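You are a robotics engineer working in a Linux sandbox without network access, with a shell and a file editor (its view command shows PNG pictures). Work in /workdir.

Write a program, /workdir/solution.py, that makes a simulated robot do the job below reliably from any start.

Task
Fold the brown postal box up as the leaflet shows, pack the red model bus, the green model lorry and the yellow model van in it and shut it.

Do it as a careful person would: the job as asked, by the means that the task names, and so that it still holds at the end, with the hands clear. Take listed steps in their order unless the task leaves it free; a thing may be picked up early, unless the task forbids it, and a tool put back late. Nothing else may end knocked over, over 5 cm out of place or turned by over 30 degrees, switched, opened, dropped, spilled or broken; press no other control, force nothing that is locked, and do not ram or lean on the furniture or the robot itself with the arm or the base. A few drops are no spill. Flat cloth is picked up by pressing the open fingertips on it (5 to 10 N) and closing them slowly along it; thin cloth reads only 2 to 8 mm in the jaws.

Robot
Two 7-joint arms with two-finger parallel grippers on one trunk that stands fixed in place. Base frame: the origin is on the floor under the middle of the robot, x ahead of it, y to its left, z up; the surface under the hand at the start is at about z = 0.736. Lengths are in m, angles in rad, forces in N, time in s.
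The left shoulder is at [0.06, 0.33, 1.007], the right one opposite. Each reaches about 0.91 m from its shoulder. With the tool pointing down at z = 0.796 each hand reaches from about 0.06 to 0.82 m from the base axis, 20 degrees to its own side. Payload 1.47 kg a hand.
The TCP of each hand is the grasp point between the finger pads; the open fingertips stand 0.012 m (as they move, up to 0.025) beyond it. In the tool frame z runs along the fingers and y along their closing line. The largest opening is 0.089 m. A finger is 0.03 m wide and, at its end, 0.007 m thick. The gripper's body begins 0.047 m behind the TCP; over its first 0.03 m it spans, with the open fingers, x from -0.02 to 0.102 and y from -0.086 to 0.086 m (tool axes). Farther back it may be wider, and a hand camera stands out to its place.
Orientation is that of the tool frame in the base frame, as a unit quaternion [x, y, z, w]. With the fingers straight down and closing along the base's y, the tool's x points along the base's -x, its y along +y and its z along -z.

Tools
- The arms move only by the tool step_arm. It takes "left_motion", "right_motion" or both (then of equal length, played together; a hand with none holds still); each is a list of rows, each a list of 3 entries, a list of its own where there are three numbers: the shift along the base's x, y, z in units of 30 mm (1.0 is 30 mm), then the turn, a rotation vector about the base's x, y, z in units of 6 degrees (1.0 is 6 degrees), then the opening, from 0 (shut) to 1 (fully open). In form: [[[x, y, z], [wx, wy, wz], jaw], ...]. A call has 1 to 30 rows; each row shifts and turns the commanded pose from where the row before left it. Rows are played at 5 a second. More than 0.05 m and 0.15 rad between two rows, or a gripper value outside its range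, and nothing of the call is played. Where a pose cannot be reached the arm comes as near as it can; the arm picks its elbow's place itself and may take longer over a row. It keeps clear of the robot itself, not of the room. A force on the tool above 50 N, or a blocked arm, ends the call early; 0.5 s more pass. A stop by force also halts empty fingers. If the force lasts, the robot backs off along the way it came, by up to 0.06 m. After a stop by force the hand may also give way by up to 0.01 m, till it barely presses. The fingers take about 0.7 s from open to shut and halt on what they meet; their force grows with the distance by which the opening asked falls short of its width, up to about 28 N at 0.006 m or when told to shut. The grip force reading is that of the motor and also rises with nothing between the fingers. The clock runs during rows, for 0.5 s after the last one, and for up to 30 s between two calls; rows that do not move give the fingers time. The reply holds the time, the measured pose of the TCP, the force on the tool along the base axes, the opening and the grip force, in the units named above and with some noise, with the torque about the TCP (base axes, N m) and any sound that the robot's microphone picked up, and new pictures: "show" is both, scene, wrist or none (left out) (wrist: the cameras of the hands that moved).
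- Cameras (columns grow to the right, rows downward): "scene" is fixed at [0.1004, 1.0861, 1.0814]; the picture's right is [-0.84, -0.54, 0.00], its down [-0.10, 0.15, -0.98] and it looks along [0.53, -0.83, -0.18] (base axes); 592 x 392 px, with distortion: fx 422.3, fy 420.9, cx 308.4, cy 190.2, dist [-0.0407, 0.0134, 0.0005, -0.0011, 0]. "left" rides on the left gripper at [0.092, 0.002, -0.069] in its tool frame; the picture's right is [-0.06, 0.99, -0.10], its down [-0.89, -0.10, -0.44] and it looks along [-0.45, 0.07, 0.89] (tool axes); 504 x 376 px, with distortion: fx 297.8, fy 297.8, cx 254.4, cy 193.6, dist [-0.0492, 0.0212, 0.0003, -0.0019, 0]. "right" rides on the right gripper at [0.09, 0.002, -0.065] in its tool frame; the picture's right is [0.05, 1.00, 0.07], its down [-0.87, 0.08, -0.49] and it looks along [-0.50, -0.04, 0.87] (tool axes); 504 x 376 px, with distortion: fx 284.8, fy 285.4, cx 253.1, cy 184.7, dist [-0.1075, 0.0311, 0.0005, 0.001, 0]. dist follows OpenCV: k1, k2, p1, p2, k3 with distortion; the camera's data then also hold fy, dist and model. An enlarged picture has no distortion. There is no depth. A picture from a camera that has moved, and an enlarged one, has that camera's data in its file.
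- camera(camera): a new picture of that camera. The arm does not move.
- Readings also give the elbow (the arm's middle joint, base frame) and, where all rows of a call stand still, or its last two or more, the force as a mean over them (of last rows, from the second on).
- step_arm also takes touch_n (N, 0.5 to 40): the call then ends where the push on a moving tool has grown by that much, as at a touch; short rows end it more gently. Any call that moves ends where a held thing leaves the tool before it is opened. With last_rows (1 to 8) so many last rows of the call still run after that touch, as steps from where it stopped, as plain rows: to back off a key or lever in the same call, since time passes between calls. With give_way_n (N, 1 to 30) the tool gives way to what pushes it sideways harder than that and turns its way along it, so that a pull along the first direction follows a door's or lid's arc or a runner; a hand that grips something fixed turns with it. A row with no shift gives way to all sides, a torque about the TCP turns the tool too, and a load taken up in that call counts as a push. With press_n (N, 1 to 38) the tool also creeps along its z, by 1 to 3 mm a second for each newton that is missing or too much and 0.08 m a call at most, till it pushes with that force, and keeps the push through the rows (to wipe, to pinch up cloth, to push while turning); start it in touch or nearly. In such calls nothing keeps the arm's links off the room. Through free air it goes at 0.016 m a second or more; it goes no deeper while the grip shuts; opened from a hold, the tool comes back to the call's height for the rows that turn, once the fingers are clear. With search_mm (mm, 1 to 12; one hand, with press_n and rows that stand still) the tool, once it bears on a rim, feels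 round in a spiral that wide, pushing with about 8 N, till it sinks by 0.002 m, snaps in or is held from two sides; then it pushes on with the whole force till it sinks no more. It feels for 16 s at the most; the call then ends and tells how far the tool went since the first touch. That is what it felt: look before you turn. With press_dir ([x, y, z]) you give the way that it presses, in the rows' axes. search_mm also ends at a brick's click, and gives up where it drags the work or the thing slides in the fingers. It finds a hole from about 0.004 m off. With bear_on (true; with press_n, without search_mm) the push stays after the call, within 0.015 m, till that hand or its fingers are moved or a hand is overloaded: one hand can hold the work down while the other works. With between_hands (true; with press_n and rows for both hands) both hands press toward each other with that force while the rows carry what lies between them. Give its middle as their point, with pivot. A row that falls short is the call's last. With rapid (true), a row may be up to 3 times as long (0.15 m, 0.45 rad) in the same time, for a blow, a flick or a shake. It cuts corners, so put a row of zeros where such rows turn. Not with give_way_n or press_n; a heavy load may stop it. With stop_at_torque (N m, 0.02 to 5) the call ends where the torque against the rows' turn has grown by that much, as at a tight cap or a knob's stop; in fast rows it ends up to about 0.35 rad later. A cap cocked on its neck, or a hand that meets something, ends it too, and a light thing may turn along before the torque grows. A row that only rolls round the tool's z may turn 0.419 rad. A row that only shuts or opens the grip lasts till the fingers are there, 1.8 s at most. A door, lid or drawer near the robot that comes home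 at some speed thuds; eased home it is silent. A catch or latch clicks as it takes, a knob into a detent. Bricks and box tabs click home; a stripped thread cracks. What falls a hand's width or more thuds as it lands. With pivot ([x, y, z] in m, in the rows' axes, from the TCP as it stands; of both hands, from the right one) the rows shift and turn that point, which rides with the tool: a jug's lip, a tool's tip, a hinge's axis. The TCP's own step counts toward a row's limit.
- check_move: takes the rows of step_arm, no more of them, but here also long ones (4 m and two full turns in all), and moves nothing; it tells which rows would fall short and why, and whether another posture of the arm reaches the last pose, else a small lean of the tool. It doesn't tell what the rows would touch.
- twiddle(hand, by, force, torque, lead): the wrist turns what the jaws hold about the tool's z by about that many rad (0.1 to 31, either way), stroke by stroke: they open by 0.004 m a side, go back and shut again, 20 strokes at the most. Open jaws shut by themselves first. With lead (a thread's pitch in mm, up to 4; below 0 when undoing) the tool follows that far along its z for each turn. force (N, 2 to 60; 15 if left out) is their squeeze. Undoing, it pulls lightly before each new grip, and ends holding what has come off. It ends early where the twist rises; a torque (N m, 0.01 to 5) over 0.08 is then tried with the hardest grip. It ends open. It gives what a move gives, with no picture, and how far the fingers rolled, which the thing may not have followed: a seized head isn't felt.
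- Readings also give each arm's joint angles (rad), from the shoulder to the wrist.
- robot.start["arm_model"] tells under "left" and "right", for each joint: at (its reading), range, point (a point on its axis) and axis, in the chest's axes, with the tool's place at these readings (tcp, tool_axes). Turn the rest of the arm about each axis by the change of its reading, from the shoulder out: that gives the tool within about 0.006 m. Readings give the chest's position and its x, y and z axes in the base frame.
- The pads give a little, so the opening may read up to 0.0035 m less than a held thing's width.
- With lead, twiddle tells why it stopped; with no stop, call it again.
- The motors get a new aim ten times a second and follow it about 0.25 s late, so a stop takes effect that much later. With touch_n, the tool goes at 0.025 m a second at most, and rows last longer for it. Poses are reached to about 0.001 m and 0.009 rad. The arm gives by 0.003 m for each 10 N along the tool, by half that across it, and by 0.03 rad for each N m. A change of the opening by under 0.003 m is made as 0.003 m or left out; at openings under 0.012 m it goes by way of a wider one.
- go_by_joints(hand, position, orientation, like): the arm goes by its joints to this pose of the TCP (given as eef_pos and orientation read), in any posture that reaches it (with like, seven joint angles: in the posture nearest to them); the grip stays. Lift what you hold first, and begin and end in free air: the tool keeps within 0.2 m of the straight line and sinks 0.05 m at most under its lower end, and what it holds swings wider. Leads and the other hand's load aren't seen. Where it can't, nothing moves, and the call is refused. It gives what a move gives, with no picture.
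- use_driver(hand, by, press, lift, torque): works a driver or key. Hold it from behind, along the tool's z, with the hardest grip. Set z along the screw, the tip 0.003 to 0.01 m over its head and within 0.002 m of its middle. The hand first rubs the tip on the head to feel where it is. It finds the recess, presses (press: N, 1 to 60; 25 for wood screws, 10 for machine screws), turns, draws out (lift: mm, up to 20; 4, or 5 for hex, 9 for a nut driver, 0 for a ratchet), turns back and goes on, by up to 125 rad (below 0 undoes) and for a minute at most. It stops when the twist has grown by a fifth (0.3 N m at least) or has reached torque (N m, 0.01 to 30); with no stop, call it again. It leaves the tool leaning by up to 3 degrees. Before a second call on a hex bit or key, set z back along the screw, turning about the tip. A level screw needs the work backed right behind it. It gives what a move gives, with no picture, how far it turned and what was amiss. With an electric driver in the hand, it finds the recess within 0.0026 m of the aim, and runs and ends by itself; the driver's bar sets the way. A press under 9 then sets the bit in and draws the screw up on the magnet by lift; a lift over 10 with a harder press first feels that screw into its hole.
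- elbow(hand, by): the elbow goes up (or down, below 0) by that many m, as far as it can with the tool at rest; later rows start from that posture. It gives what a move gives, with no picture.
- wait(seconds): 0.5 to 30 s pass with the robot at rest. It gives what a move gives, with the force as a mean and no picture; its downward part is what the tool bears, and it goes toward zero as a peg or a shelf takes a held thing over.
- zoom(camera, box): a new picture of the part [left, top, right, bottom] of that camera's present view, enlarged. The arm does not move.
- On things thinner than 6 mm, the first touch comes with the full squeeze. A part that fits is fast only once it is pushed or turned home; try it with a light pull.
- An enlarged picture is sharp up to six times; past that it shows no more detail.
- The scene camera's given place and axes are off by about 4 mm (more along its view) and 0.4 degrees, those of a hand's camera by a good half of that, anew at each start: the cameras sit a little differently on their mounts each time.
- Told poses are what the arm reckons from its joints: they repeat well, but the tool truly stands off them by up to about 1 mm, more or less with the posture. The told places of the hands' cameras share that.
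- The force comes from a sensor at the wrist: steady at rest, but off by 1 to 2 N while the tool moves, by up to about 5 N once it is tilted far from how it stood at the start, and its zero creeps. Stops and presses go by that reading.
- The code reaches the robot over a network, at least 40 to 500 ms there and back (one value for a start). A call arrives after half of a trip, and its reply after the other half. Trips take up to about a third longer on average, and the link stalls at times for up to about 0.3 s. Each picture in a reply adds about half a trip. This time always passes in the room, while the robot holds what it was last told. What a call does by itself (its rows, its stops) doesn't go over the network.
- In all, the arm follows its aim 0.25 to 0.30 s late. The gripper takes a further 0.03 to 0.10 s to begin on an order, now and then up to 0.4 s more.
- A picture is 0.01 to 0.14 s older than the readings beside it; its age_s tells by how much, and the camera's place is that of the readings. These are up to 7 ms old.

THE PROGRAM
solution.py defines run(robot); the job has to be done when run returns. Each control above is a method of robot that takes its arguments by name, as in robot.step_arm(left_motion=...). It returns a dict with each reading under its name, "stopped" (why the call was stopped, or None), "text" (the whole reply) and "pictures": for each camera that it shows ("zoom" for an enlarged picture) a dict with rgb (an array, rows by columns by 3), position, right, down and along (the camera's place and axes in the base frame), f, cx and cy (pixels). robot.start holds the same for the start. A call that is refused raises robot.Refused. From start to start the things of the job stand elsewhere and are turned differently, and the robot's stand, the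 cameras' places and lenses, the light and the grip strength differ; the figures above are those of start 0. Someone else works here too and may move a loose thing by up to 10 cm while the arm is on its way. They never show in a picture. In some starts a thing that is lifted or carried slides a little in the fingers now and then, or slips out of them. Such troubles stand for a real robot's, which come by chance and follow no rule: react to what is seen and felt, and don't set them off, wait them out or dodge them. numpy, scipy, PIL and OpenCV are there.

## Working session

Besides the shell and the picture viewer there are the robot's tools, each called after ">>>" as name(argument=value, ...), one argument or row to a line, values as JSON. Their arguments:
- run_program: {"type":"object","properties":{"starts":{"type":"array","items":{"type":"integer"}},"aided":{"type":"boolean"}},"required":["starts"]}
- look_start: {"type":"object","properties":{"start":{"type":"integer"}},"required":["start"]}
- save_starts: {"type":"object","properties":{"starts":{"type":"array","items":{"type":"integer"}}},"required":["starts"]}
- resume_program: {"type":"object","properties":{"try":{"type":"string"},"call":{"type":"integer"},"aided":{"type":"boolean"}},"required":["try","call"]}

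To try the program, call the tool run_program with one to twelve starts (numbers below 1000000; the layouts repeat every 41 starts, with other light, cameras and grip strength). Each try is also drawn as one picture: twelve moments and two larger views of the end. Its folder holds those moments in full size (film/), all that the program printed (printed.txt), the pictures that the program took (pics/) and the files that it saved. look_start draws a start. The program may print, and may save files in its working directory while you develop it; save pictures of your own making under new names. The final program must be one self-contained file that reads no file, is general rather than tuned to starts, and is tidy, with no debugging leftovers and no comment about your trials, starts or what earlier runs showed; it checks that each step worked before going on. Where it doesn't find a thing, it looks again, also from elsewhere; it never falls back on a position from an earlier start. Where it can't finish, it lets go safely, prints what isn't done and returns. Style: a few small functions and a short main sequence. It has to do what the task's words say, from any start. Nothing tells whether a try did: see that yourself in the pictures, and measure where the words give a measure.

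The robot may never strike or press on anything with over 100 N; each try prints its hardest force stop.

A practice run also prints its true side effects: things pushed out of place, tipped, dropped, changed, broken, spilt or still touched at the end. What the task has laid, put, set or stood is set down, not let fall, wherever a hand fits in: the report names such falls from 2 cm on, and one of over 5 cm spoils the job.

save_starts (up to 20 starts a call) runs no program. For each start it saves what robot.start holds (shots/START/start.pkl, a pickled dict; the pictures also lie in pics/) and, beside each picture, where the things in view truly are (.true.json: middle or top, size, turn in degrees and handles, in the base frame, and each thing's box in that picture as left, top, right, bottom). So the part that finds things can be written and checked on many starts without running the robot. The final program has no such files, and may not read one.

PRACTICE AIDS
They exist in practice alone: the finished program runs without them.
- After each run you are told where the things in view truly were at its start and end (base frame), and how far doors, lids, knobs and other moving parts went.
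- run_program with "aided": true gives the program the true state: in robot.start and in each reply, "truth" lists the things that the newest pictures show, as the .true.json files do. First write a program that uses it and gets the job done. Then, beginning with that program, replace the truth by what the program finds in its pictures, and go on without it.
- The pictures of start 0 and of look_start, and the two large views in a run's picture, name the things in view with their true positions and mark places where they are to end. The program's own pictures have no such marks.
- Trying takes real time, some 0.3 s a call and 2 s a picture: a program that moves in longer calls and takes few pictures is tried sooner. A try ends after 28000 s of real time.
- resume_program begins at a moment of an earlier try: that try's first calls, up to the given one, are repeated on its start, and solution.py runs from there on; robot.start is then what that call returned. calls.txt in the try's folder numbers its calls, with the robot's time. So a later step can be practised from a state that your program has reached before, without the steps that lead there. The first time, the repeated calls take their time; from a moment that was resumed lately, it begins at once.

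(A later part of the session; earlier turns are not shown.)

```bash
cd /workdir && cat src/i_pack.py src/j_shut.py src/z_main.py
```

```text
# ---------------------------------------------------------------- packing

def redness(rgb):
    red, green, blue = np.moveaxis(rgb, -1, 0)
    return (red - green - np.maximum(green - blue, 0)) / (3 * red + 60) - .08


def greenness(rgb):
    red, green, blue = np.moveaxis(rgb, -1, 0)
    return (green - np.maximum(1.22 * red + 2, 1.03 * blue + 1)) / (green / 2 + 10) - .1


def yellowness(rgb):
    return (rgb[..., :2].min(-1) - rgb[..., 2]) / (rgb.max(-1) + 20) - .38


def paleness(rgb):
    """Above 0 where the colour is pale and even."""
    slope = np.max([ndimage.gaussian_gradient_magnitude(np.log(rgb[..., i] + 20), .7) for i in (0, 2)], 0)
    return np.where((rgb.min(-1) > .55 * rgb.max(-1)) & (rgb.max(-1) > 50), .12 - 3 * slope, -1)


# For each model: what marks out its colour, its length, and its Y in the box.
MODELS = {'bus': (redness, 73, 42), 'lorry': (greenness, 66, 0), 'van': (yellowness, 58, -42)}
ENOUGH_ROOM = 15


def roofs(mark, length, slack=14):
    """Middle and direction of the marked patches that have a roof's shape, the likeliest first."""
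    patches = []
    for level in (-.06, -.03, 0, .03, .06, .09):
        mask = cv2.morphologyEx((mark > level).astype(np.uint8), cv2.MORPH_OPEN, np.ones((3, 3)))
        for contour in cv2.findContours(mask, cv2.RETR_LIST, cv2.CHAIN_APPROX_SIMPLE)[0]:
            middle, (a, b), yaw = cv2.minAreaRect(contour)
            fits = abs(max(a, b) - length) < slack and 14 < min(a, b) < 32 + slack / 3
            if fits and np.percentile(mark[filled(mark.shape, [contour]) > 0], 90) > -.01:
                fullness = -cv2.contourArea(contour, True) / (a * b)
                likeness = fullness - abs(min(a, b) - 22) / 60 - abs(max(a, b) - length) / 150
                if likeness > .64 - slack / 100:
                    patches.append((likeness, middle, yaw + 90 * (b > a)))
    return [(np.array(middle), yaw) for _, middle, yaw in sorted(patches, reverse=True)]


def lorries(rgb, bodies):
    """Middle and direction of each pale body together with a green cab at its end."""
    square, found = np.stack(np.meshgrid(range(-10, 11), range(-10, 11)), -1), []
    for (middle, yaw), end in product(bodies, (1, -1)):
        tint = np.median(sample(rgb, middle + .6 * square), (0, 1))
        cab = greenness(sample(rgb, middle + turned((34 * end, 0), yaw) + square)) > -.1
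        # A tinted patch may be a stripe of the wooden board, so it needs a clearer cab.
        if cab.mean() > np.interp(tint.min() / tint.max(), [.62, .75], [.5, .1]):
            found.append((middle + turned((11 * end, 0), yaw), yaw))
    return found


def see_model(picture, mount, name, z, slack=14):
    """The place of a model that stands at the height z, or None. Its length may look off by slack."""
    corner = picture.eye[:2] - 230
    grid = corner + np.stack(np.meshgrid(range(460), range(460)), -1)
    no_finger = picture.rgb.max(2) >= 45
    no_finger[:int(.45 * len(no_finger))] = True
    rgb, clear = (picture.from_above(image, z + 22, grid, mount) for image in (picture.rgb, no_finger))
    # A patch that the picture's rim or a black finger cuts off merges with what is unseen.
    hidden = ndimage.binary_opening(clear < .5, iterations=8, border_value=1) | (rgb.max(2) == 0)
    unseen = ~ndimage.binary_erosion(ndimage.binary_fill_holes(~hidden), iterations=4)
    colour, length, _ = MODELS[name]
    found = lorries(rgb, roofs(np.where(unseen, 1, paleness(rgb)), 43)) if name == 'lorry' else []
    for middle, yaw in found or roofs(np.where(unseen, 1, colour(rgb)), length, slack):
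        return Frame(zip('xy', corner + middle), z=z, yaw=yaw)


def find_models(arms, box, names, spots, earlier):
    """Looks down from one spot after another until all these models are seen. Returns those that were."""
    places, glimpses = {}, {}
    for x, y in spots:
        # Far to the right there is only known to be room where a model has been seen.
        x, y = np.clip(x, 340, 620), max(y, min([-150] + [place['y'] for place in [*earlier, *places.values()]]))
        view = np.array([x, y, box['z'] + 200, -180, max((300 - x) / 5, -20), 0, FULL_GAP])
        attempt(Arms.hop, arms, box.clear_height(), {'left': parked('left'), 'right': view})
        picture, = arms.pictures(['right'])
        for name, (seen, slack) in product(names, ((places, 14), (glimpses, 55))):
            if place := see_model(picture, arms.mounts['right'], name, box['z'] + 9, slack):
                seen.setdefault(name, place)
        if len(places) == len(names):
            break
    require(places or glimpses, f'the {" and the ".join(names)} cannot be found')
    return glimpses | places


def elbow_room(places, name):
    """How far the fingers are from the other models' middle lines when they take this one, up to what is enough."""
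    fingers = places[name].point(list(product((-16, 0, 16), (-26, 26), [0])))
    lines = [places[other].point([(x, 0, 0) for x in range(-25, 26, 5)]) for other in places if other != name]
    return min([np.linalg.norm(fingers[:, None] - line, axis=2).min() for line in lines] + [ENOUGH_ROOM])


def over_model(box, place):
    """The pose above a model, that way round in which the hand's camera has most room."""
    def room(yaw):
        camera = place.point([0, 0, 0])[:2] + turned((-95, 0), yaw)
        return min(np.linalg.norm(camera - box.point([170, 0, 0])[:2]) - 150, camera[1] + 400, camera[0] - 230)

    yaw = max(place['yaw'] % -180 + np.array([0, -180]), key=lambda yaw: room(yaw) - 1000 * (yaw < -310))
    return place.pose([0, 0, 100], yaw - place['yaw'], gap=36)


def stroke(arms, box, place, z, end):
    """Runs the fingertips along a model's line at the height z, to that far past its middle."""
    above, along = with_gap(over_model(box, place), 12), turned((1, 0), (place['yaw'] + 90) % 180 - 90)
    arms.hop(box.clear_height(), {'right': shifted(above, -58 * along)})
    arms.go('right', *(shifted(above, x * along, z - 100) for x in (-58, end)), step=5, touch_n=4)


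def tip_over(arms, box, place):
    """Lays a model flat that has come to stand on end."""
    stroke(arms, box, place, 48, 55)


def push_clear(arms, box, place):
    """Pushes a model out from beside a neighbour."""
    stroke(arms, box, place, 12, -10)


def lies_in(box, place):
    return (abs(turned((place_of(place) - place_of(box))[:2], -box['yaw'])) < (65, 82)).all()


def look_closely(arms, box, name, place):
    """Measures a model again from just above, and more steeply if glare hides its colour."""
    above = over_model(box, place)
    arms.hop(box.clear_height(), {'right': above})
    for view in (above, shifted(above, turned((25, 0), above[3]), 60)):
        arms.go('right', view)
        arms.mind_elbow('right')
        if near := see_model(arms.pictures(['right'])[0], arms.mounts['right'], name, place['z']):
            return near
    return place


def distance(a, b):
    return np.hypot(a['x'] - b['x'], a['y'] - b['y'])


def close_in(arms, box, name, place):
    """Brings the fingertips to just above a model, and follows it if it is not where it was seen."""
    for again in (False, True, True):
        near = look_closely(arms, box, name, place)
        if distance(near, place) > 20:
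            near = look_closely(arms, box, name, near)
        above = near.pose([0, 0, 32], 180 * round((arms.aim['right'][3] - near['yaw']) / 180), gap=46)
        arms.go('right', shifted(above, z=30), above, step=20)
        seen = see_model(arms.pictures(['right'])[0], arms.mounts['right'], name, near['z'], 24)
        # If a finger hides it from here, two looks from higher up have to agree.
        if (seen or again) and distance(near, seen or place) < 16:
            return
        place = seen or near


def pick(arms, box, name, place):
    close_in(arms, box, name, place)
    above = with_gap(arms.aim['right'], 36)
    arms.go('right', above, shifted(above, z=-44), step=3, touch_n=4)
    if 16 < arms.aim['right'][2] - box['z'] < 34:
        # A finger has met a neighbour: the tips spread to shove it aside, and close in to pass it.
        arms.go('right', *(with_gap(shifted(arms.aim['right'], z=2), gap) for gap in (36, 54, 54, 31)), step=3)
        arms.go('right', with_gap(shifted(above, z=-44), 31), step=3, touch_n=4)
    grip = shifted(arms.aim['right'], z=4)
    arms.go('right', grip)
    require(grip[2] < box['z'] + 27, f'something is in the way beside the {name}')
    arms.go('right', *[with_gap(grip, 14)] * 2, shifted(with_gap(grip, 14), z=60), step=10)


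def set_down(arms, box, name):
    """Carries the model in over the side wall and lowers it until the floor takes it."""
    def berth(z, y=MODELS[name][2]):
        return box.pose([2, y, z], -180, gap=14)

    for way in ([berth(74, -170)], [berth(74), berth(40)]):
        require(arms.grips('right'), f'the {name} is not in the grip')
        arms.go('right', *way, step=20)
    arms.go('right', berth(1), step=3, touch_n=3)
    held, down = arms.grips('right'), with_gap(arms.aim['right'], 37)
    arms.go('right', down, down, shifted(down, z=60), step=10)
    require(held, f'the {name} has slipped out')
    require(down[2] < box['z'] + 24, f'the {name} does not reach the floor')


def pack(arms, box, table):
    """Packs the models in their order, but puts off one that is hemmed in or has just failed."""
    def urgency(name):
        return lies_in(box, places[name]), -tries[name], elbow_room(places, name), -left.index(name)

    left, tries, earlier = list(MODELS), dict.fromkeys(MODELS, 0), []
    spots = [(table.edge[0] + depth, y) for depth, y in ((150, -150), (250, -300), (70, -300), (270, -70), (70, -70))]
    for _ in range(14):
        place_tray(arms, box, table, SHUT)
        places = find_models(arms, box, left, spots + [(box['x'] - 15, box['y'] + y) for y in (0, -150)], earlier)
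        earlier += places.values()
        name = max(places, key=urgency)
        if tries[name]:
            crowded = tries[name] % 2 and elbow_room(places, name) < ENOUGH_ROOM
            attempt(push_clear if crowded else tip_over, arms, box, places[name])
        tries[name] += 1
        packed = attempt(pick, arms, box, name, places[name]) and attempt(set_down, arms, box, name)
        if packed or lies_in(box, places[name]) and tries[name] > 3:
            left.remove(name)
        else:
            spots.append(spots.pop(0))
        look(arms, box, {'back wall': 35})
        if not left:
            return
    raise Failed(f'the {" and the ".join(left)} cannot be packed')


# ---------------------------------------------------------------- shutting

def on_lid(box, angle, reach, lean=0, gap=84):
    """The outer fingertip lies on the lid, that far from its crease, with the back wall upright."""
    c, s = cos_sin(angle)
    return Crease(box, 'back wall', 0).at(1.5 * c - reach * s, 52.6 + reach * c + 1.5 * s, lean, gap)


def on_flap(box, angle, flap, depth):
    """As on_lid, while the other fingertip holds the flap at its angle, that far down its face."""
    c, s = cos_sin(flap)
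    along, down = 49 + depth * c + 1.5 * s, 1.5 + depth * s - 1.5 * c
    return on_lid(box, angle, 84, 90 - angle - np.degrees(np.arctan2(down, along)), np.hypot(along, down))


def swing_lid_over(arms, box):
    """Pushes the lid up and forward from behind while the other hand holds the front wall down."""
    def behind(turn, out=1.5):
        c, s = cos_sin(turn)
        return Crease(box, 'back wall', 0).at(184.2 * c + out, 184.2 * s - np.interp(turn, [55, 90], [11, 24]), 0, 84)

    def holder(x, y, z):
        return box.pose([x, y, z], -180, (-5, -27))

    now = box['back wall'] + .72 * box['lid']
    approach(arms, box, {'left': behind(now, 22), 'right': holder(-68, -62, 72)})
    arms.go('right', holder(-68, -62, 56), step=5)
    arms.press('right', 15)
    forward = [on_lid(box, angle, 108) for angle in (8, 16, 24, 30)]
    arms.go('left', *map(behind, np.linspace(now, 90, 12)), *forward, step=18)
    arms.pressing.clear()
    arms.go('right', holder(-68, -68, 64), holder(-68, -110, 70), step=8)
    arms.aim_here('right')
    arms.go('right', holder(-60, -170, 95))
    arms.untwist('right', box.pose([-55, -185, 100], -180, (0, -15)), tucked=True)
    arms.go('left', on_lid(box, 40, 106), on_lid(box, 48, 102), step=8)


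def shut(arms, box):
    """Brings the lid over, tucks the flap in and presses the lid down while the other hand backs the box."""
    def backer(x, y, z, lean=20):
        return box.pose([x, y, z], -180, (lean, -lean))

    swing_lid_over(arms, box)
    box.update(zip('xy', box.point([-5, 0, 0])))  # Once it is let go, the push on the lid slides the box.
    arms.go('left', on_lid(box, 55, 90, 12), on_lid(box, 58, 84, 24, 80), step=8)
    arms.go('right', backer(115, -140, 80, 10), backer(114, 0, 48))
    arms.go('right', backer(86.5, 0, 38), step=8)
    tuck = ((58, 45, 28), (58, 65, 28), (58, 85, 28), (60, 108, 28), (68, 108, 28), (76, 107, 27), (80, 100, 20))
    home = [on_lid(box, 84, 84, 0, 60), on_lid(box, 87, 85, 10, 60), on_lid(box, 92, 90, 10, 60)]
    if arms.go('left', *(on_flap(box, *pose) for pose in tuck), *home, step=5, touch_n=20):
        arms.wait(5)
    arms.go('left', shifted(with_gap(arms.aim['left'], 70), z=35), step=5)
    arms.go('right', backer(114, 0, 48), backer(135, -140, 80, 10), step=15)


# ---------------------------------------------------------------- the job

ANY = -180


def work(arms, box, table, stage, *steps):
    """Does each step until its creases are seen far enough round, and keeps the box where there is room for it.

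    A step is a function, the (usual, least) angles of its creases, and perhaps the hand that does it.
    """
    settled = np.inf
    for step, creases, *hand in steps:
        for tries_left in (3, 2, 1, 0):
            if all(box[panel] > least for panel, (_, least) in creases.items()):
                break
            require(tries_left, f'the {next(iter(creases))} does not stay folded')
            if abs(place_of(box) - settled).max() > 10:
                make_room(arms, box, table, stage)
                settled = place_of(box)
            attempt(step, arms, box, *hand)
            look(arms, box, {panel: usual for panel, (usual, _) in creases.items()})


def left_and_right(step, creases):
    return [(step, {panel.format(hand): angles for panel, angles in creases.items()}, hand) for hand in SIDE]


def fold_box(arms, box, table):
    work(arms, box, table, SIDES,
         *left_and_right(fold_side, {'{} side': (85, 78), '{} front ear': (-20, ANY), '{} back ear': (-20, ANY)}),
         *left_and_right(fold_ears, {'{} front ear': (85, 70), '{} back ear': (85, 65)}))
    work(arms, box, table, FRONT,
         (fold_inner_wall, {'inner wall': (85, 60), 'front wall': (0, ANY)}),
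         (raise_front_wall, {'front wall': (41, 25), 'inner wall': (65, ANY)}),
         (lock_inner_wall, {'front wall': (90, 78), 'wall top': (87, ANY), 'inner wall': (93, ANY)}))
    box.update({panel: 90 for panel in PANELS if re.search('side|front|top|inner', panel)})
    work(arms, box, table, BACK,
         (lift_flap, {'flap': (75, 55)}),
         (raise_back_wall, {'back wall': (35, 22), 'flap': (30, ANY)}))
    work(arms, box, table, WINGS,
         *left_and_right(fold_wing, {'{} wing': (95, 74), 'floor': (-35, ANY)}),
         (fold_flap, {'flap': (55, 45), 'floor': (-35, ANY)}),
         (lower_tray, {'floor': (0, -10), 'back wall': (35, ANY)}))
    box.update({'floor': 0, 'back wall': box['back wall'] + box['floor']})


def run(robot):
    arms, to_do = Arms(robot), 'folding, packing and shutting the box'
    try:
        box, table = survey(arms)
        fold_box(arms, box, table)
        to_do = 'packing and shutting the box'
        pack(arms, box, table)
        to_do = 'shutting the box'
        work(arms, box, table, SHUT, (shut, {'lid': (93, 85), 'back wall': (88, 80), 'flap': (87, ANY)}))
    except (Failed, robot.Refused) as trouble:
        print(f'Not done: {to_do}, because {trouble}.')
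        arms.withdraw()
```

View /workdir/tmp/ver.png

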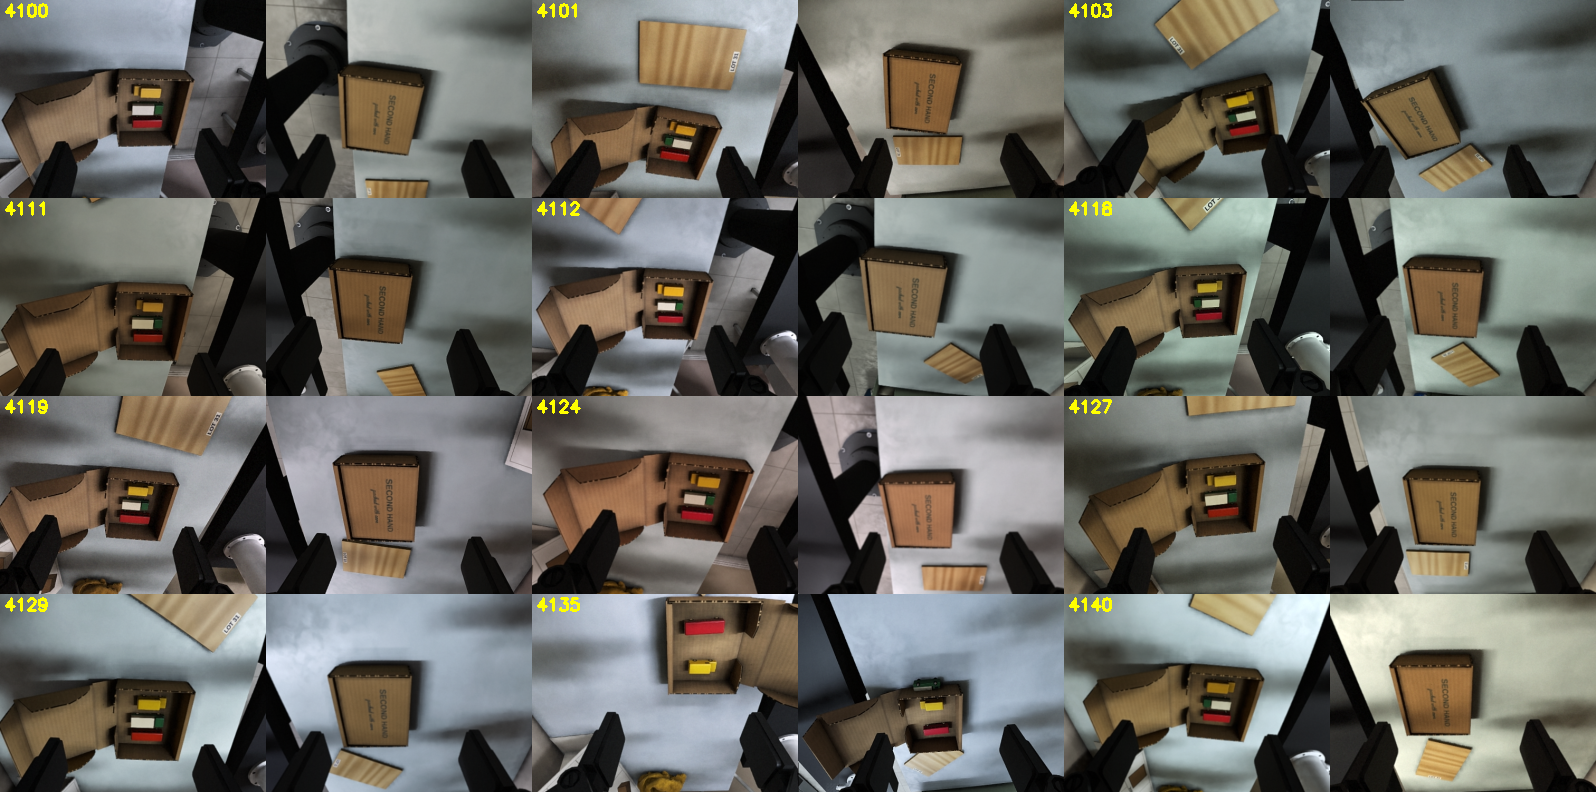

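View /workdir/runs/065_start4135/film.png

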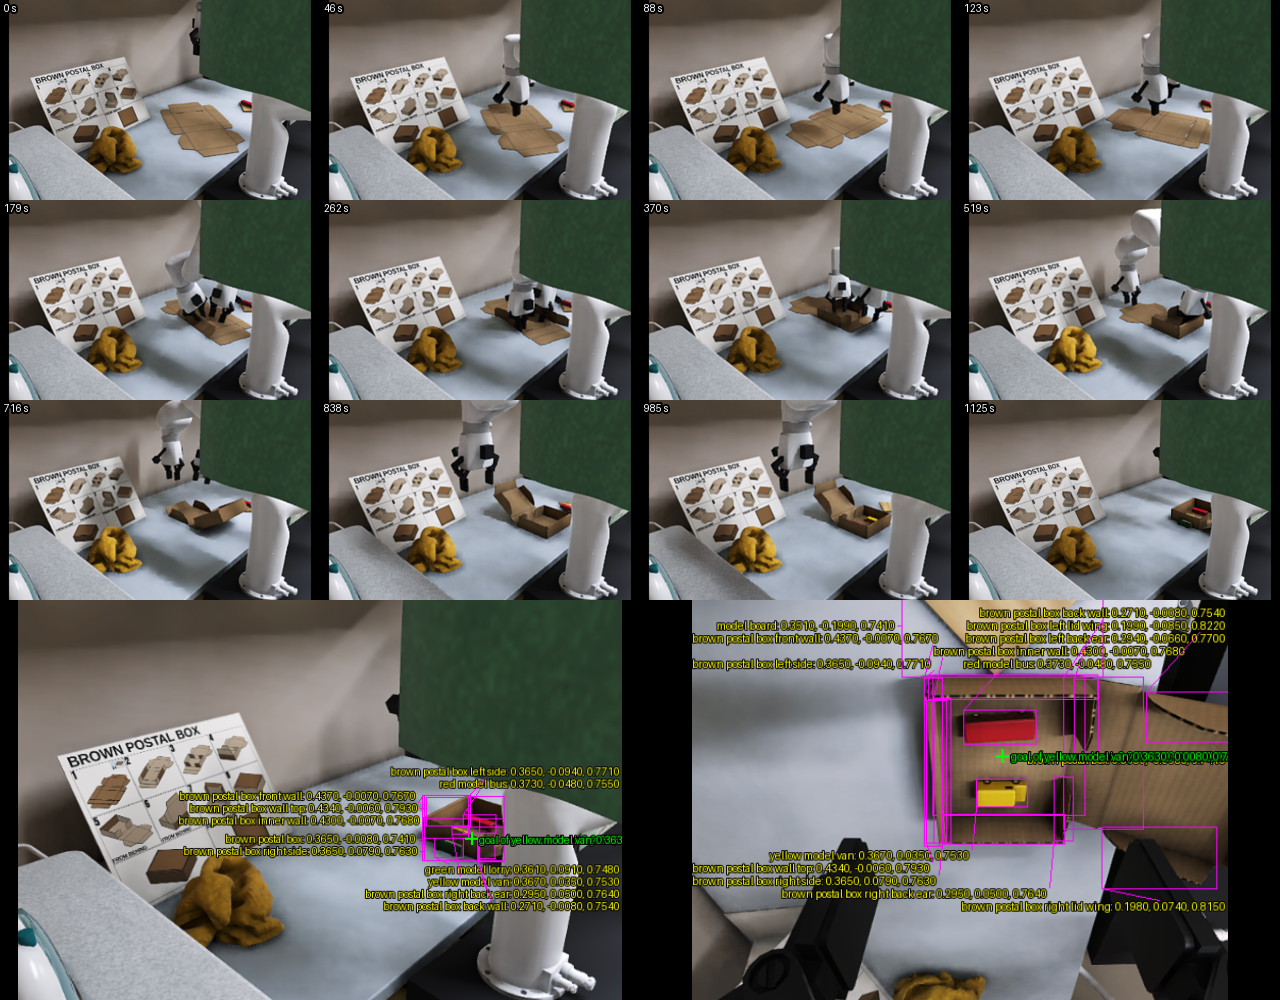

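```bash
cd /workdir && cat src/d_see.py src/e_map.py src/f_plan.py
```

```text
# ---------------------------------------------------------------- seeing

CELL = 4
MAP = np.stack(np.meshgrid(np.arange(100, 960, CELL), np.arange(-560, 720, CELL), indexing='ij'), -1)


def filled(shape, polygons):
    mask = np.zeros(shape[:2], np.uint8)
    for polygon in polygons:
        cv2.fillPoly(mask, [np.round(np.clip(polygon, -4000, 4000) * 8).astype(np.int32)], 1, shift=3)
    return mask


def sample(image, pixels, outside=0.):
    columns, rows = np.moveaxis(np.asarray(pixels, np.float32), -1, 0)
    return cv2.remap(image.astype(np.float32), columns, rows, cv2.INTER_LINEAR, borderValue=[outside] * 3)


class Picture:
    """A hand camera's picture. card is +1 where it is brown, -1 where it is not and 0 where it is black."""

    def __init__(self, hand, data):
        self.hand, self.data = hand, data
        self.eye = np.array(data['position']) * 1000
        self.axes = np.array([data['right'], data['down'], data['along']])
        self.rgb = cv2.GaussianBlur(np.asarray(data['rgb'], np.float32), (0, 0), .8)
        red, blue, lit = self.rgb[..., 0], self.rgb[..., 2], self.rgb.max(2) > 36
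        blue = blue * np.percentile(np.append((red / (blue + 1))[lit], 1), 25)  # The grey table tells the colour cast.
        self.brown, self.warmth = red - blue, (red - blue) / (red + blue + 10)
        self.card = np.clip((self.warmth - .16) / .05, -1, 1) * lit

    def project(self, points, mount=np.zeros(6)):
        """Pixels of base-frame points; mount is the camera's shift and turn from its told place."""
        turn = Rotation.from_rotvec(mount[3:], degrees=True).as_matrix()
        seen = ((points - self.eye) @ self.axes.T - mount[:3]) @ turn
        x, y = np.moveaxis(seen[..., :2] / np.maximum(seen[..., 2:], 5), -1, 0)
        k1, k2, p1, p2 = self.data.get('dist', np.zeros(4))[:4]
        r2 = np.minimum(x * x + y * y, 2)
        gain = 1 + k1 * r2 + k2 * r2 ** 2 + 2 * (p1 * y + p2 * x) * (r2 < 2)
        return np.stack([self.data['cx'] + self.data['f'] * (x * gain + p2 * r2),
                         self.data['cy'] + self.data.get('fy', self.data['f']) * (y * gain + p1 * r2)], -1)

    def from_above(self, image, z, grid=MAP, mount=np.zeros(6)):
        return sample(image, self.project(np.insert(grid.astype(float), 2, z, -1), mount))


def search_box(box, pictures, yaws):
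    """Puts the box where its silhouette best covers the brown in the pictures."""
    maps = [np.pad(p.from_above(p.card, box['z']), 80) for p in pictures]
    here, best = np.array([box['x'], box['y']]), (-np.inf,)
    for yaw in yaws:
        score = 0
        for picture, brown in zip(pictures, maps):
            eye = picture.eye
            shadows = [eye[:2] + (f[:, :2] - eye[:2]) * (eye[2] - box['z']) / (eye[2] - f[:, 2:])
                       for f in Box(box, yaw=yaw).faces(eye)]
            inside = filled((161, 161), [(s - here)[:, ::-1] / CELL + 80 for s in shadows]).astype(np.float32)
            score = score + cv2.matchTemplate(brown, 2 * inside - cv2.dilate(inside, np.ones((11, 11))), cv2.TM_CCORR)
        best = max(best, (score.max(), *MAP[np.unravel_index(score.argmax(), score.shape)], yaw))
    box['x'], box['y'], box['yaw'] = best[1:]


def silhouette(box, picture, mount):
    return filled(picture.card.shape, [picture.project(f, mount) for f in box.faces(picture.eye)])


def match_outline(box, picture, mount, reach):
    """Points of the box's silhouette and, across it, where the card is seen to end; also how many were sought."""
    mask = silhouette(box, picture, mount)
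    steps = np.arange(-reach - 3, reach + 3.1, .5)
    matches, sought = [], 0
    for name in PANELS:
        corners = box.face(name, picture.eye)
        runs = [np.linspace(a, b, int(np.linalg.norm(b - a) / 5) + 2) for a, b in zip(corners, np.roll(corners, -1, 0))]
        ends = np.stack([np.vstack([r[:-1] for r in runs]), np.vstack([r[1:] for r in runs])])
        a, b = (picture.project(box.folded(name, e), mount) for e in ends)
        at, normal = (a + b) / 2, turned(b - a, 90) / (np.linalg.norm(b - a, axis=1, keepdims=True) + 1e-9)
        behind, ahead = sample(mask, [at - 2.5 * normal, at + 2.5 * normal], np.nan)
        normal *= np.where(behind > ahead, 1, -1)[:, None]
        lines = at[:, None] + steps[:, None] * normal[:, None]
        rgb, warmth = sample(picture.rgb, lines, np.nan), sample(picture.warmth, lines)
        free = (abs(behind - ahead) > .9) & (sample(mask, lines[:, steps > 3]).max(1) < .5)
        free &= (rgb[:, [0, -1]].max(2).min(1) > 36) & np.isfinite(rgb).all((1, 2))
        fall = -ndimage.gaussian_filter1d(sample(picture.brown, lines), 1.5, order=1)
        peak, row = fall[:, 6:-6].argmax(1) + 6, np.arange(len(at))
        found = free & (warmth[row, peak - 6] - warmth[row, peak + 6] > .1)
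        sought += free.sum()
        if found.any():
            matches.append((picture, name, ends.mean(0)[found], lines[row, peak][found], normal[found]))
    return matches, sought


def fit_box(box, mounts, pictures, loose, mount_play=False, trust=0):
    """Fits the entries of box named in loose (name: how far off it may be) to the card's outline.

    With mount_play the cameras' mounts are fitted too. Returns the share of the outline that agrees;
    if too little of it is in sight, what is lacking counts by the share trust.
    """
    first = np.array([box[k] for k in loose] + [v for h in SIDE for v in mounts[h] if mount_play], float)
    spread = np.array(list(loose.values()) + ([3, 3, 3, .3, .3, .3] * 2 if mount_play else []), float)

    def misses(change):
        values = first + change * spread
        box.update(zip(loose, values))
        mounts.update(zip(SIDE, values[len(loose):].reshape(-1, 6)))
        return np.concatenate([((p.project(box.folded(name, points), mounts[p.hand]) - seen) * normal).sum(1)
                               for p, name, points, seen, normal in matches] + [2 * change])

    change = np.zeros(len(first))
    for reach in (12, 6, 4):
        found = [match_outline(box, p, mounts[p.hand], reach) for p in pictures]
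        matches = [m for f in found for m in f[0]]
        change = least_squares(misses, change, loss='cauchy', f_scale=reach / 5, max_nfev=8).x
    agreeing, sought = (abs(misses(change)[:-len(change)]) < 2).sum(), sum(f[1] for f in found)
    lacking = max(40 - sought, 0)
    return (agreeing + trust * lacking) / (sought + lacking)


def measure(box, mounts, pictures, angles):
    """Fits the box's place and the creases that should have come to these angles, but may be anywhere."""
    def likeness(panel, angle):
        guess = Box(box, **{panel: angle})
        # Other things are brown too, so brown speaks less for a guess than any other colour speaks against it.
        covered = sum((silhouette(guess, p, mounts[p.hand]) * np.minimum(p.card, 2 * p.card)).sum() for p in pictures)
        return covered - 4 * abs(angle - angles[panel])

    box.update(angles)
    for _ in range(2):
        for panel in [*angles] * 2:
            box[panel] = max(range(-35, 100, 10), key=lambda angle: likeness(panel, angle))
        agreed = fit_box(box, mounts, pictures, dict(dict.fromkeys(angles, 10), x=10, y=10, yaw=4))
    return agreed


def front_edge(steps, views):
    """The line x = a + b y, farthest from the robot, along which the views agree that the shade steps."""
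    offsets, slopes, y = np.arange(130, 470, 2), np.arange(-.2, .2, .005), np.arange(-320, 480, CELL)
    x = offsets[:, None, None] + slopes[:, None] * y
    cells = (np.stack(np.broadcast_arrays(y, x), -1).reshape(-1, len(y), 2) - MAP[0, 0, ::-1]) / CELL
    support = (sample(steps, cells).sum(1) / (sample(views, cells).sum(1) + 60)).reshape(x.shape[:2])
    best = support.max(1)
    row = np.flatnonzero((best == ndimage.maximum_filter1d(best, 15)) & (best > .6 * best.max()))[-1]
    return offsets[row], slopes[support[row].argmax()]


def map_table(box, pictures):
    """Finds the table's front edge and whatever stands on it: what most views show as brown or sharp."""
    marks = steps = views = 0
    for hand in SIDE:
        own = [p for p in pictures if p.hand == hand]
        fingers = ndimage.binary_dilation(np.max([p.rgb.max(2) for p in own], 0) < 60, iterations=8)
        for p in own:
            view = ndimage.binary_erosion(p.from_above(~fingers, box['z']) > .99, iterations=2) * 1
            shade = p.from_above(np.log(cv2.GaussianBlur(p.rgb, (0, 0), 1) + 20), box['z'])
            along, across = (abs(ndimage.gaussian_filter(shade, (.7, .7, 0), o)).max(2) for o in ((1, 0, 0), (0, 1, 0)))
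            sharp = ndimage.white_tophat(np.hypot(along, across), 5)
            marks += view * ((sharp > .04) | (p.from_above(p.warmth, box['z']) > .22))
            steps += view * np.minimum(sharp / .02, 1) * (along > 2 * across)
            views += view
    blank = filled(MAP.shape, [(f[:, :2] - MAP[0, 0])[:, ::-1] / CELL for f in box.faces(pictures[0].eye)])
    beside = ~ndimage.binary_dilation(blank, iterations=3)
    edge = front_edge(steps * beside, views * beside)
    taken = (2 * marks > views) & beside & (MAP[..., 0] > edge[0] + edge[1] * MAP[..., 1] + 14)
    areas = ndimage.label(ndimage.distance_transform_edt(~taken, CELL) > 40)[0]
    free = ndimage.distance_transform_edt(areas != np.median(areas[blank > 0]), CELL) < 40
    return Table(edge, ndimage.distance_transform_edt(free, CELL) - ndimage.distance_transform_edt(~free, CELL))


# ---------------------------------------------------------------- where to work

class Table:
    def __init__(self, edge, room):
        self.edge, self.room = edge, room

    def depth(self, xy):
        """How far points are behind the front edge."""
        return xy[..., 0] - self.edge[0] - self.edge[1] * xy[..., 1]

    def clearance(self, xy):
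        return ndimage.map_coordinates(self.room, np.moveaxis((xy - MAP[0, 0]) / CELL, -1, 0), order=1, mode='nearest')


def around(*left_half):
    """Points on and in a symmetrical outline."""
    corners = np.array(both_ways(*left_half), float)
    rim = np.vstack([np.linspace(a, b, int(np.linalg.norm(b - a) / 25) + 1, endpoint=False)
                     for a, b in zip(corners, np.roll(corners, -1, 0))])
    return np.vstack([rim, (rim[::3] + rim.mean(0)) / 2])


def placed(places, points):
    """Box-frame points in the base frame, for each place [x, y, yaw]."""
    return places[..., None, :2] + turned(points, places[..., None, 2])


BLANK = around((-180, 82), (-127, 126), (-107, 137), (107, 137), (233, 125), (298, 66))
TRAY = around((-73, 88), (130, 88), (177, 125), (233, 125), (298, 66))
MIDDLE, HANDLE = (59, 0), (30, 86)

# For each stage: the card's outline, further room for the hands and their cameras, the farthest and
# nearest places of each wrist, and the X that must be on the table.
Stage = namedtuple('Stage', 'outline room left right supported')
SIDES = Stage(BLANK, [*around((-140, 168), (140, 168)), (130, 200), (185, 195)],
              [(-90, 60), (-130, 150), (90, 90)], [(92, -78), (115, -128)], -90)
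FRONT = Stage(np.vstack([TRAY, around((-180, 82), (-73, 88))]), around((-200, 30), (-180, 30)),
              [(-222, 55), (-215, -10)], [(112, -76)], -132)
WINGS = Stage(TRAY, [*around((180, 145), (230, 145), (312, 140)), (200, 200), (262, 190)],
              [(205, 107), (320, 25), HANDLE], [(205, -107), (205, -128)], -40)
BACK = Stage(TRAY, [*around((298, 30), (320, 30)), (300, 112)], [(340, 0), HANDLE], [(-70, -55)], -50)
SHUT = Stage(TRAY * .8, around((-73, 130), (73, 130)), [(-165, 0), (200, 0)], [(188, -92), (0, 42)], -60)


def overreach(hand, wrists, nearest=255):
    distance = np.linalg.norm(wrists - SHOULDER[hand], axis=-1)
    return np.maximum(distance - 705, nearest - distance).max(-1)


def turning_overreach(middles):
    wrists = {hand: middles[..., None, :] + [(-55, 135 * s), (55, 135 * s)] for hand, s in SIDE.items()}
    return np.max([overreach(hand, wrists[hand], 280) for hand in SIDE], 0)


def strain(table, stage, places):
    """How badly each place suits the stage: about 1.4 for each mm that it lacks, below 0 with some to spare."""
    faults = [6 - table.clearance(placed(places, np.vstack([stage.outline, stage.room]))).min(-1),
              overreach('left', placed(places, stage.left)), overreach('right', placed(places, stage.right)),
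              -table.depth(placed(places, [(stage.supported, 0)]))[..., 0], 3 * (abs(places[..., 2]) - 26)]
    if stage is FRONT:
        # A finger can't get at the inner wall's end if that lies right on the table's edge or close to the trunk.
        faults += [9 - abs(table.depth(placed(places, [(-178, -10)]))[..., 0]), 405 - places[..., 0]]
    short = np.max(faults, 0)
    toward_tent = ((placed(places, stage.right) - SHOULDER['right']) @ turned((0, -1), 33)).max(-1)
    return np.maximum(short, 0) + .4 * np.maximum(short, -15) + .3 * (abs(places[..., 2]) + np.maximum(toward_tent, 0))


def best_place(table, stage, now):
    places = np.stack(np.meshgrid(range(340, 640, 4), range(-60, 300, 8), range(-21, 22, 3)), -1).reshape(-1, 3)
    return places[(strain(table, stage, places) + .03 * np.linalg.norm(places[:, :2] - now[:2], axis=1)).argmin()]


def cramp(table, card):
    """How near the card's points come to other things, over each way."""
    nearness, overhang = np.maximum(15 - table.clearance(card).min(-1), 0), np.maximum(-table.depth(card).min(-1), 0)
    return (nearness ** 2 + .1 * overhang).mean(1)


def clear_way(table, stage, now, goal):
    """Places on a curve to the goal, bent so that the tray brushes nothing."""
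    bends = np.array(list(product(range(-80, 81, 16), range(-80, 81, 16), range(-12, 13, 6))))
    share = np.linspace(0, 1, 15)[:, None]
    ways = now + share * (goal - now) + np.sin(np.pi * share) * bends[:, None]
    costs = cramp(table, placed(ways, stage.outline)) + .01 * np.linalg.norm(bends * (1, 1, 3), axis=1)
    return ways[(costs + np.maximum(overreach('left', placed(ways, [HANDLE])).max(1), 0)).argmin()]


def turning_spot(table, now, goal):
    """Where to turn the blank about its middle, so that it brushes nothing on its way to the goal."""
    start, end = placed(np.array([now, goal]), [MIDDLE])[:, 0]
    spots = np.stack(np.meshgrid(np.arange(380, 700, 12), np.arange(-100, 400, 12)), -1).reshape(-1, 1, 2)
    first, turn, last = (np.clip(np.linspace(0, 3, 37) - k, 0, 1)[:, None] for k in range(3))
    xy = start + first * (spots - start) + last * (end - spots)
    card = xy[..., None, :] + turned(BLANK - MIDDLE, now[2] + turn * (goal[2] - now[2]))
    costs = cramp(table, card) + .01 * np.linalg.norm(np.diff(xy, axis=1), axis=2).sum(1)
    costs += 100 * np.maximum(np.maximum(turning_overreach(spots) + 35, 110 - table.depth(spots)), 0)[:, 0]
    return spots[costs.argmin(), 0]
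```

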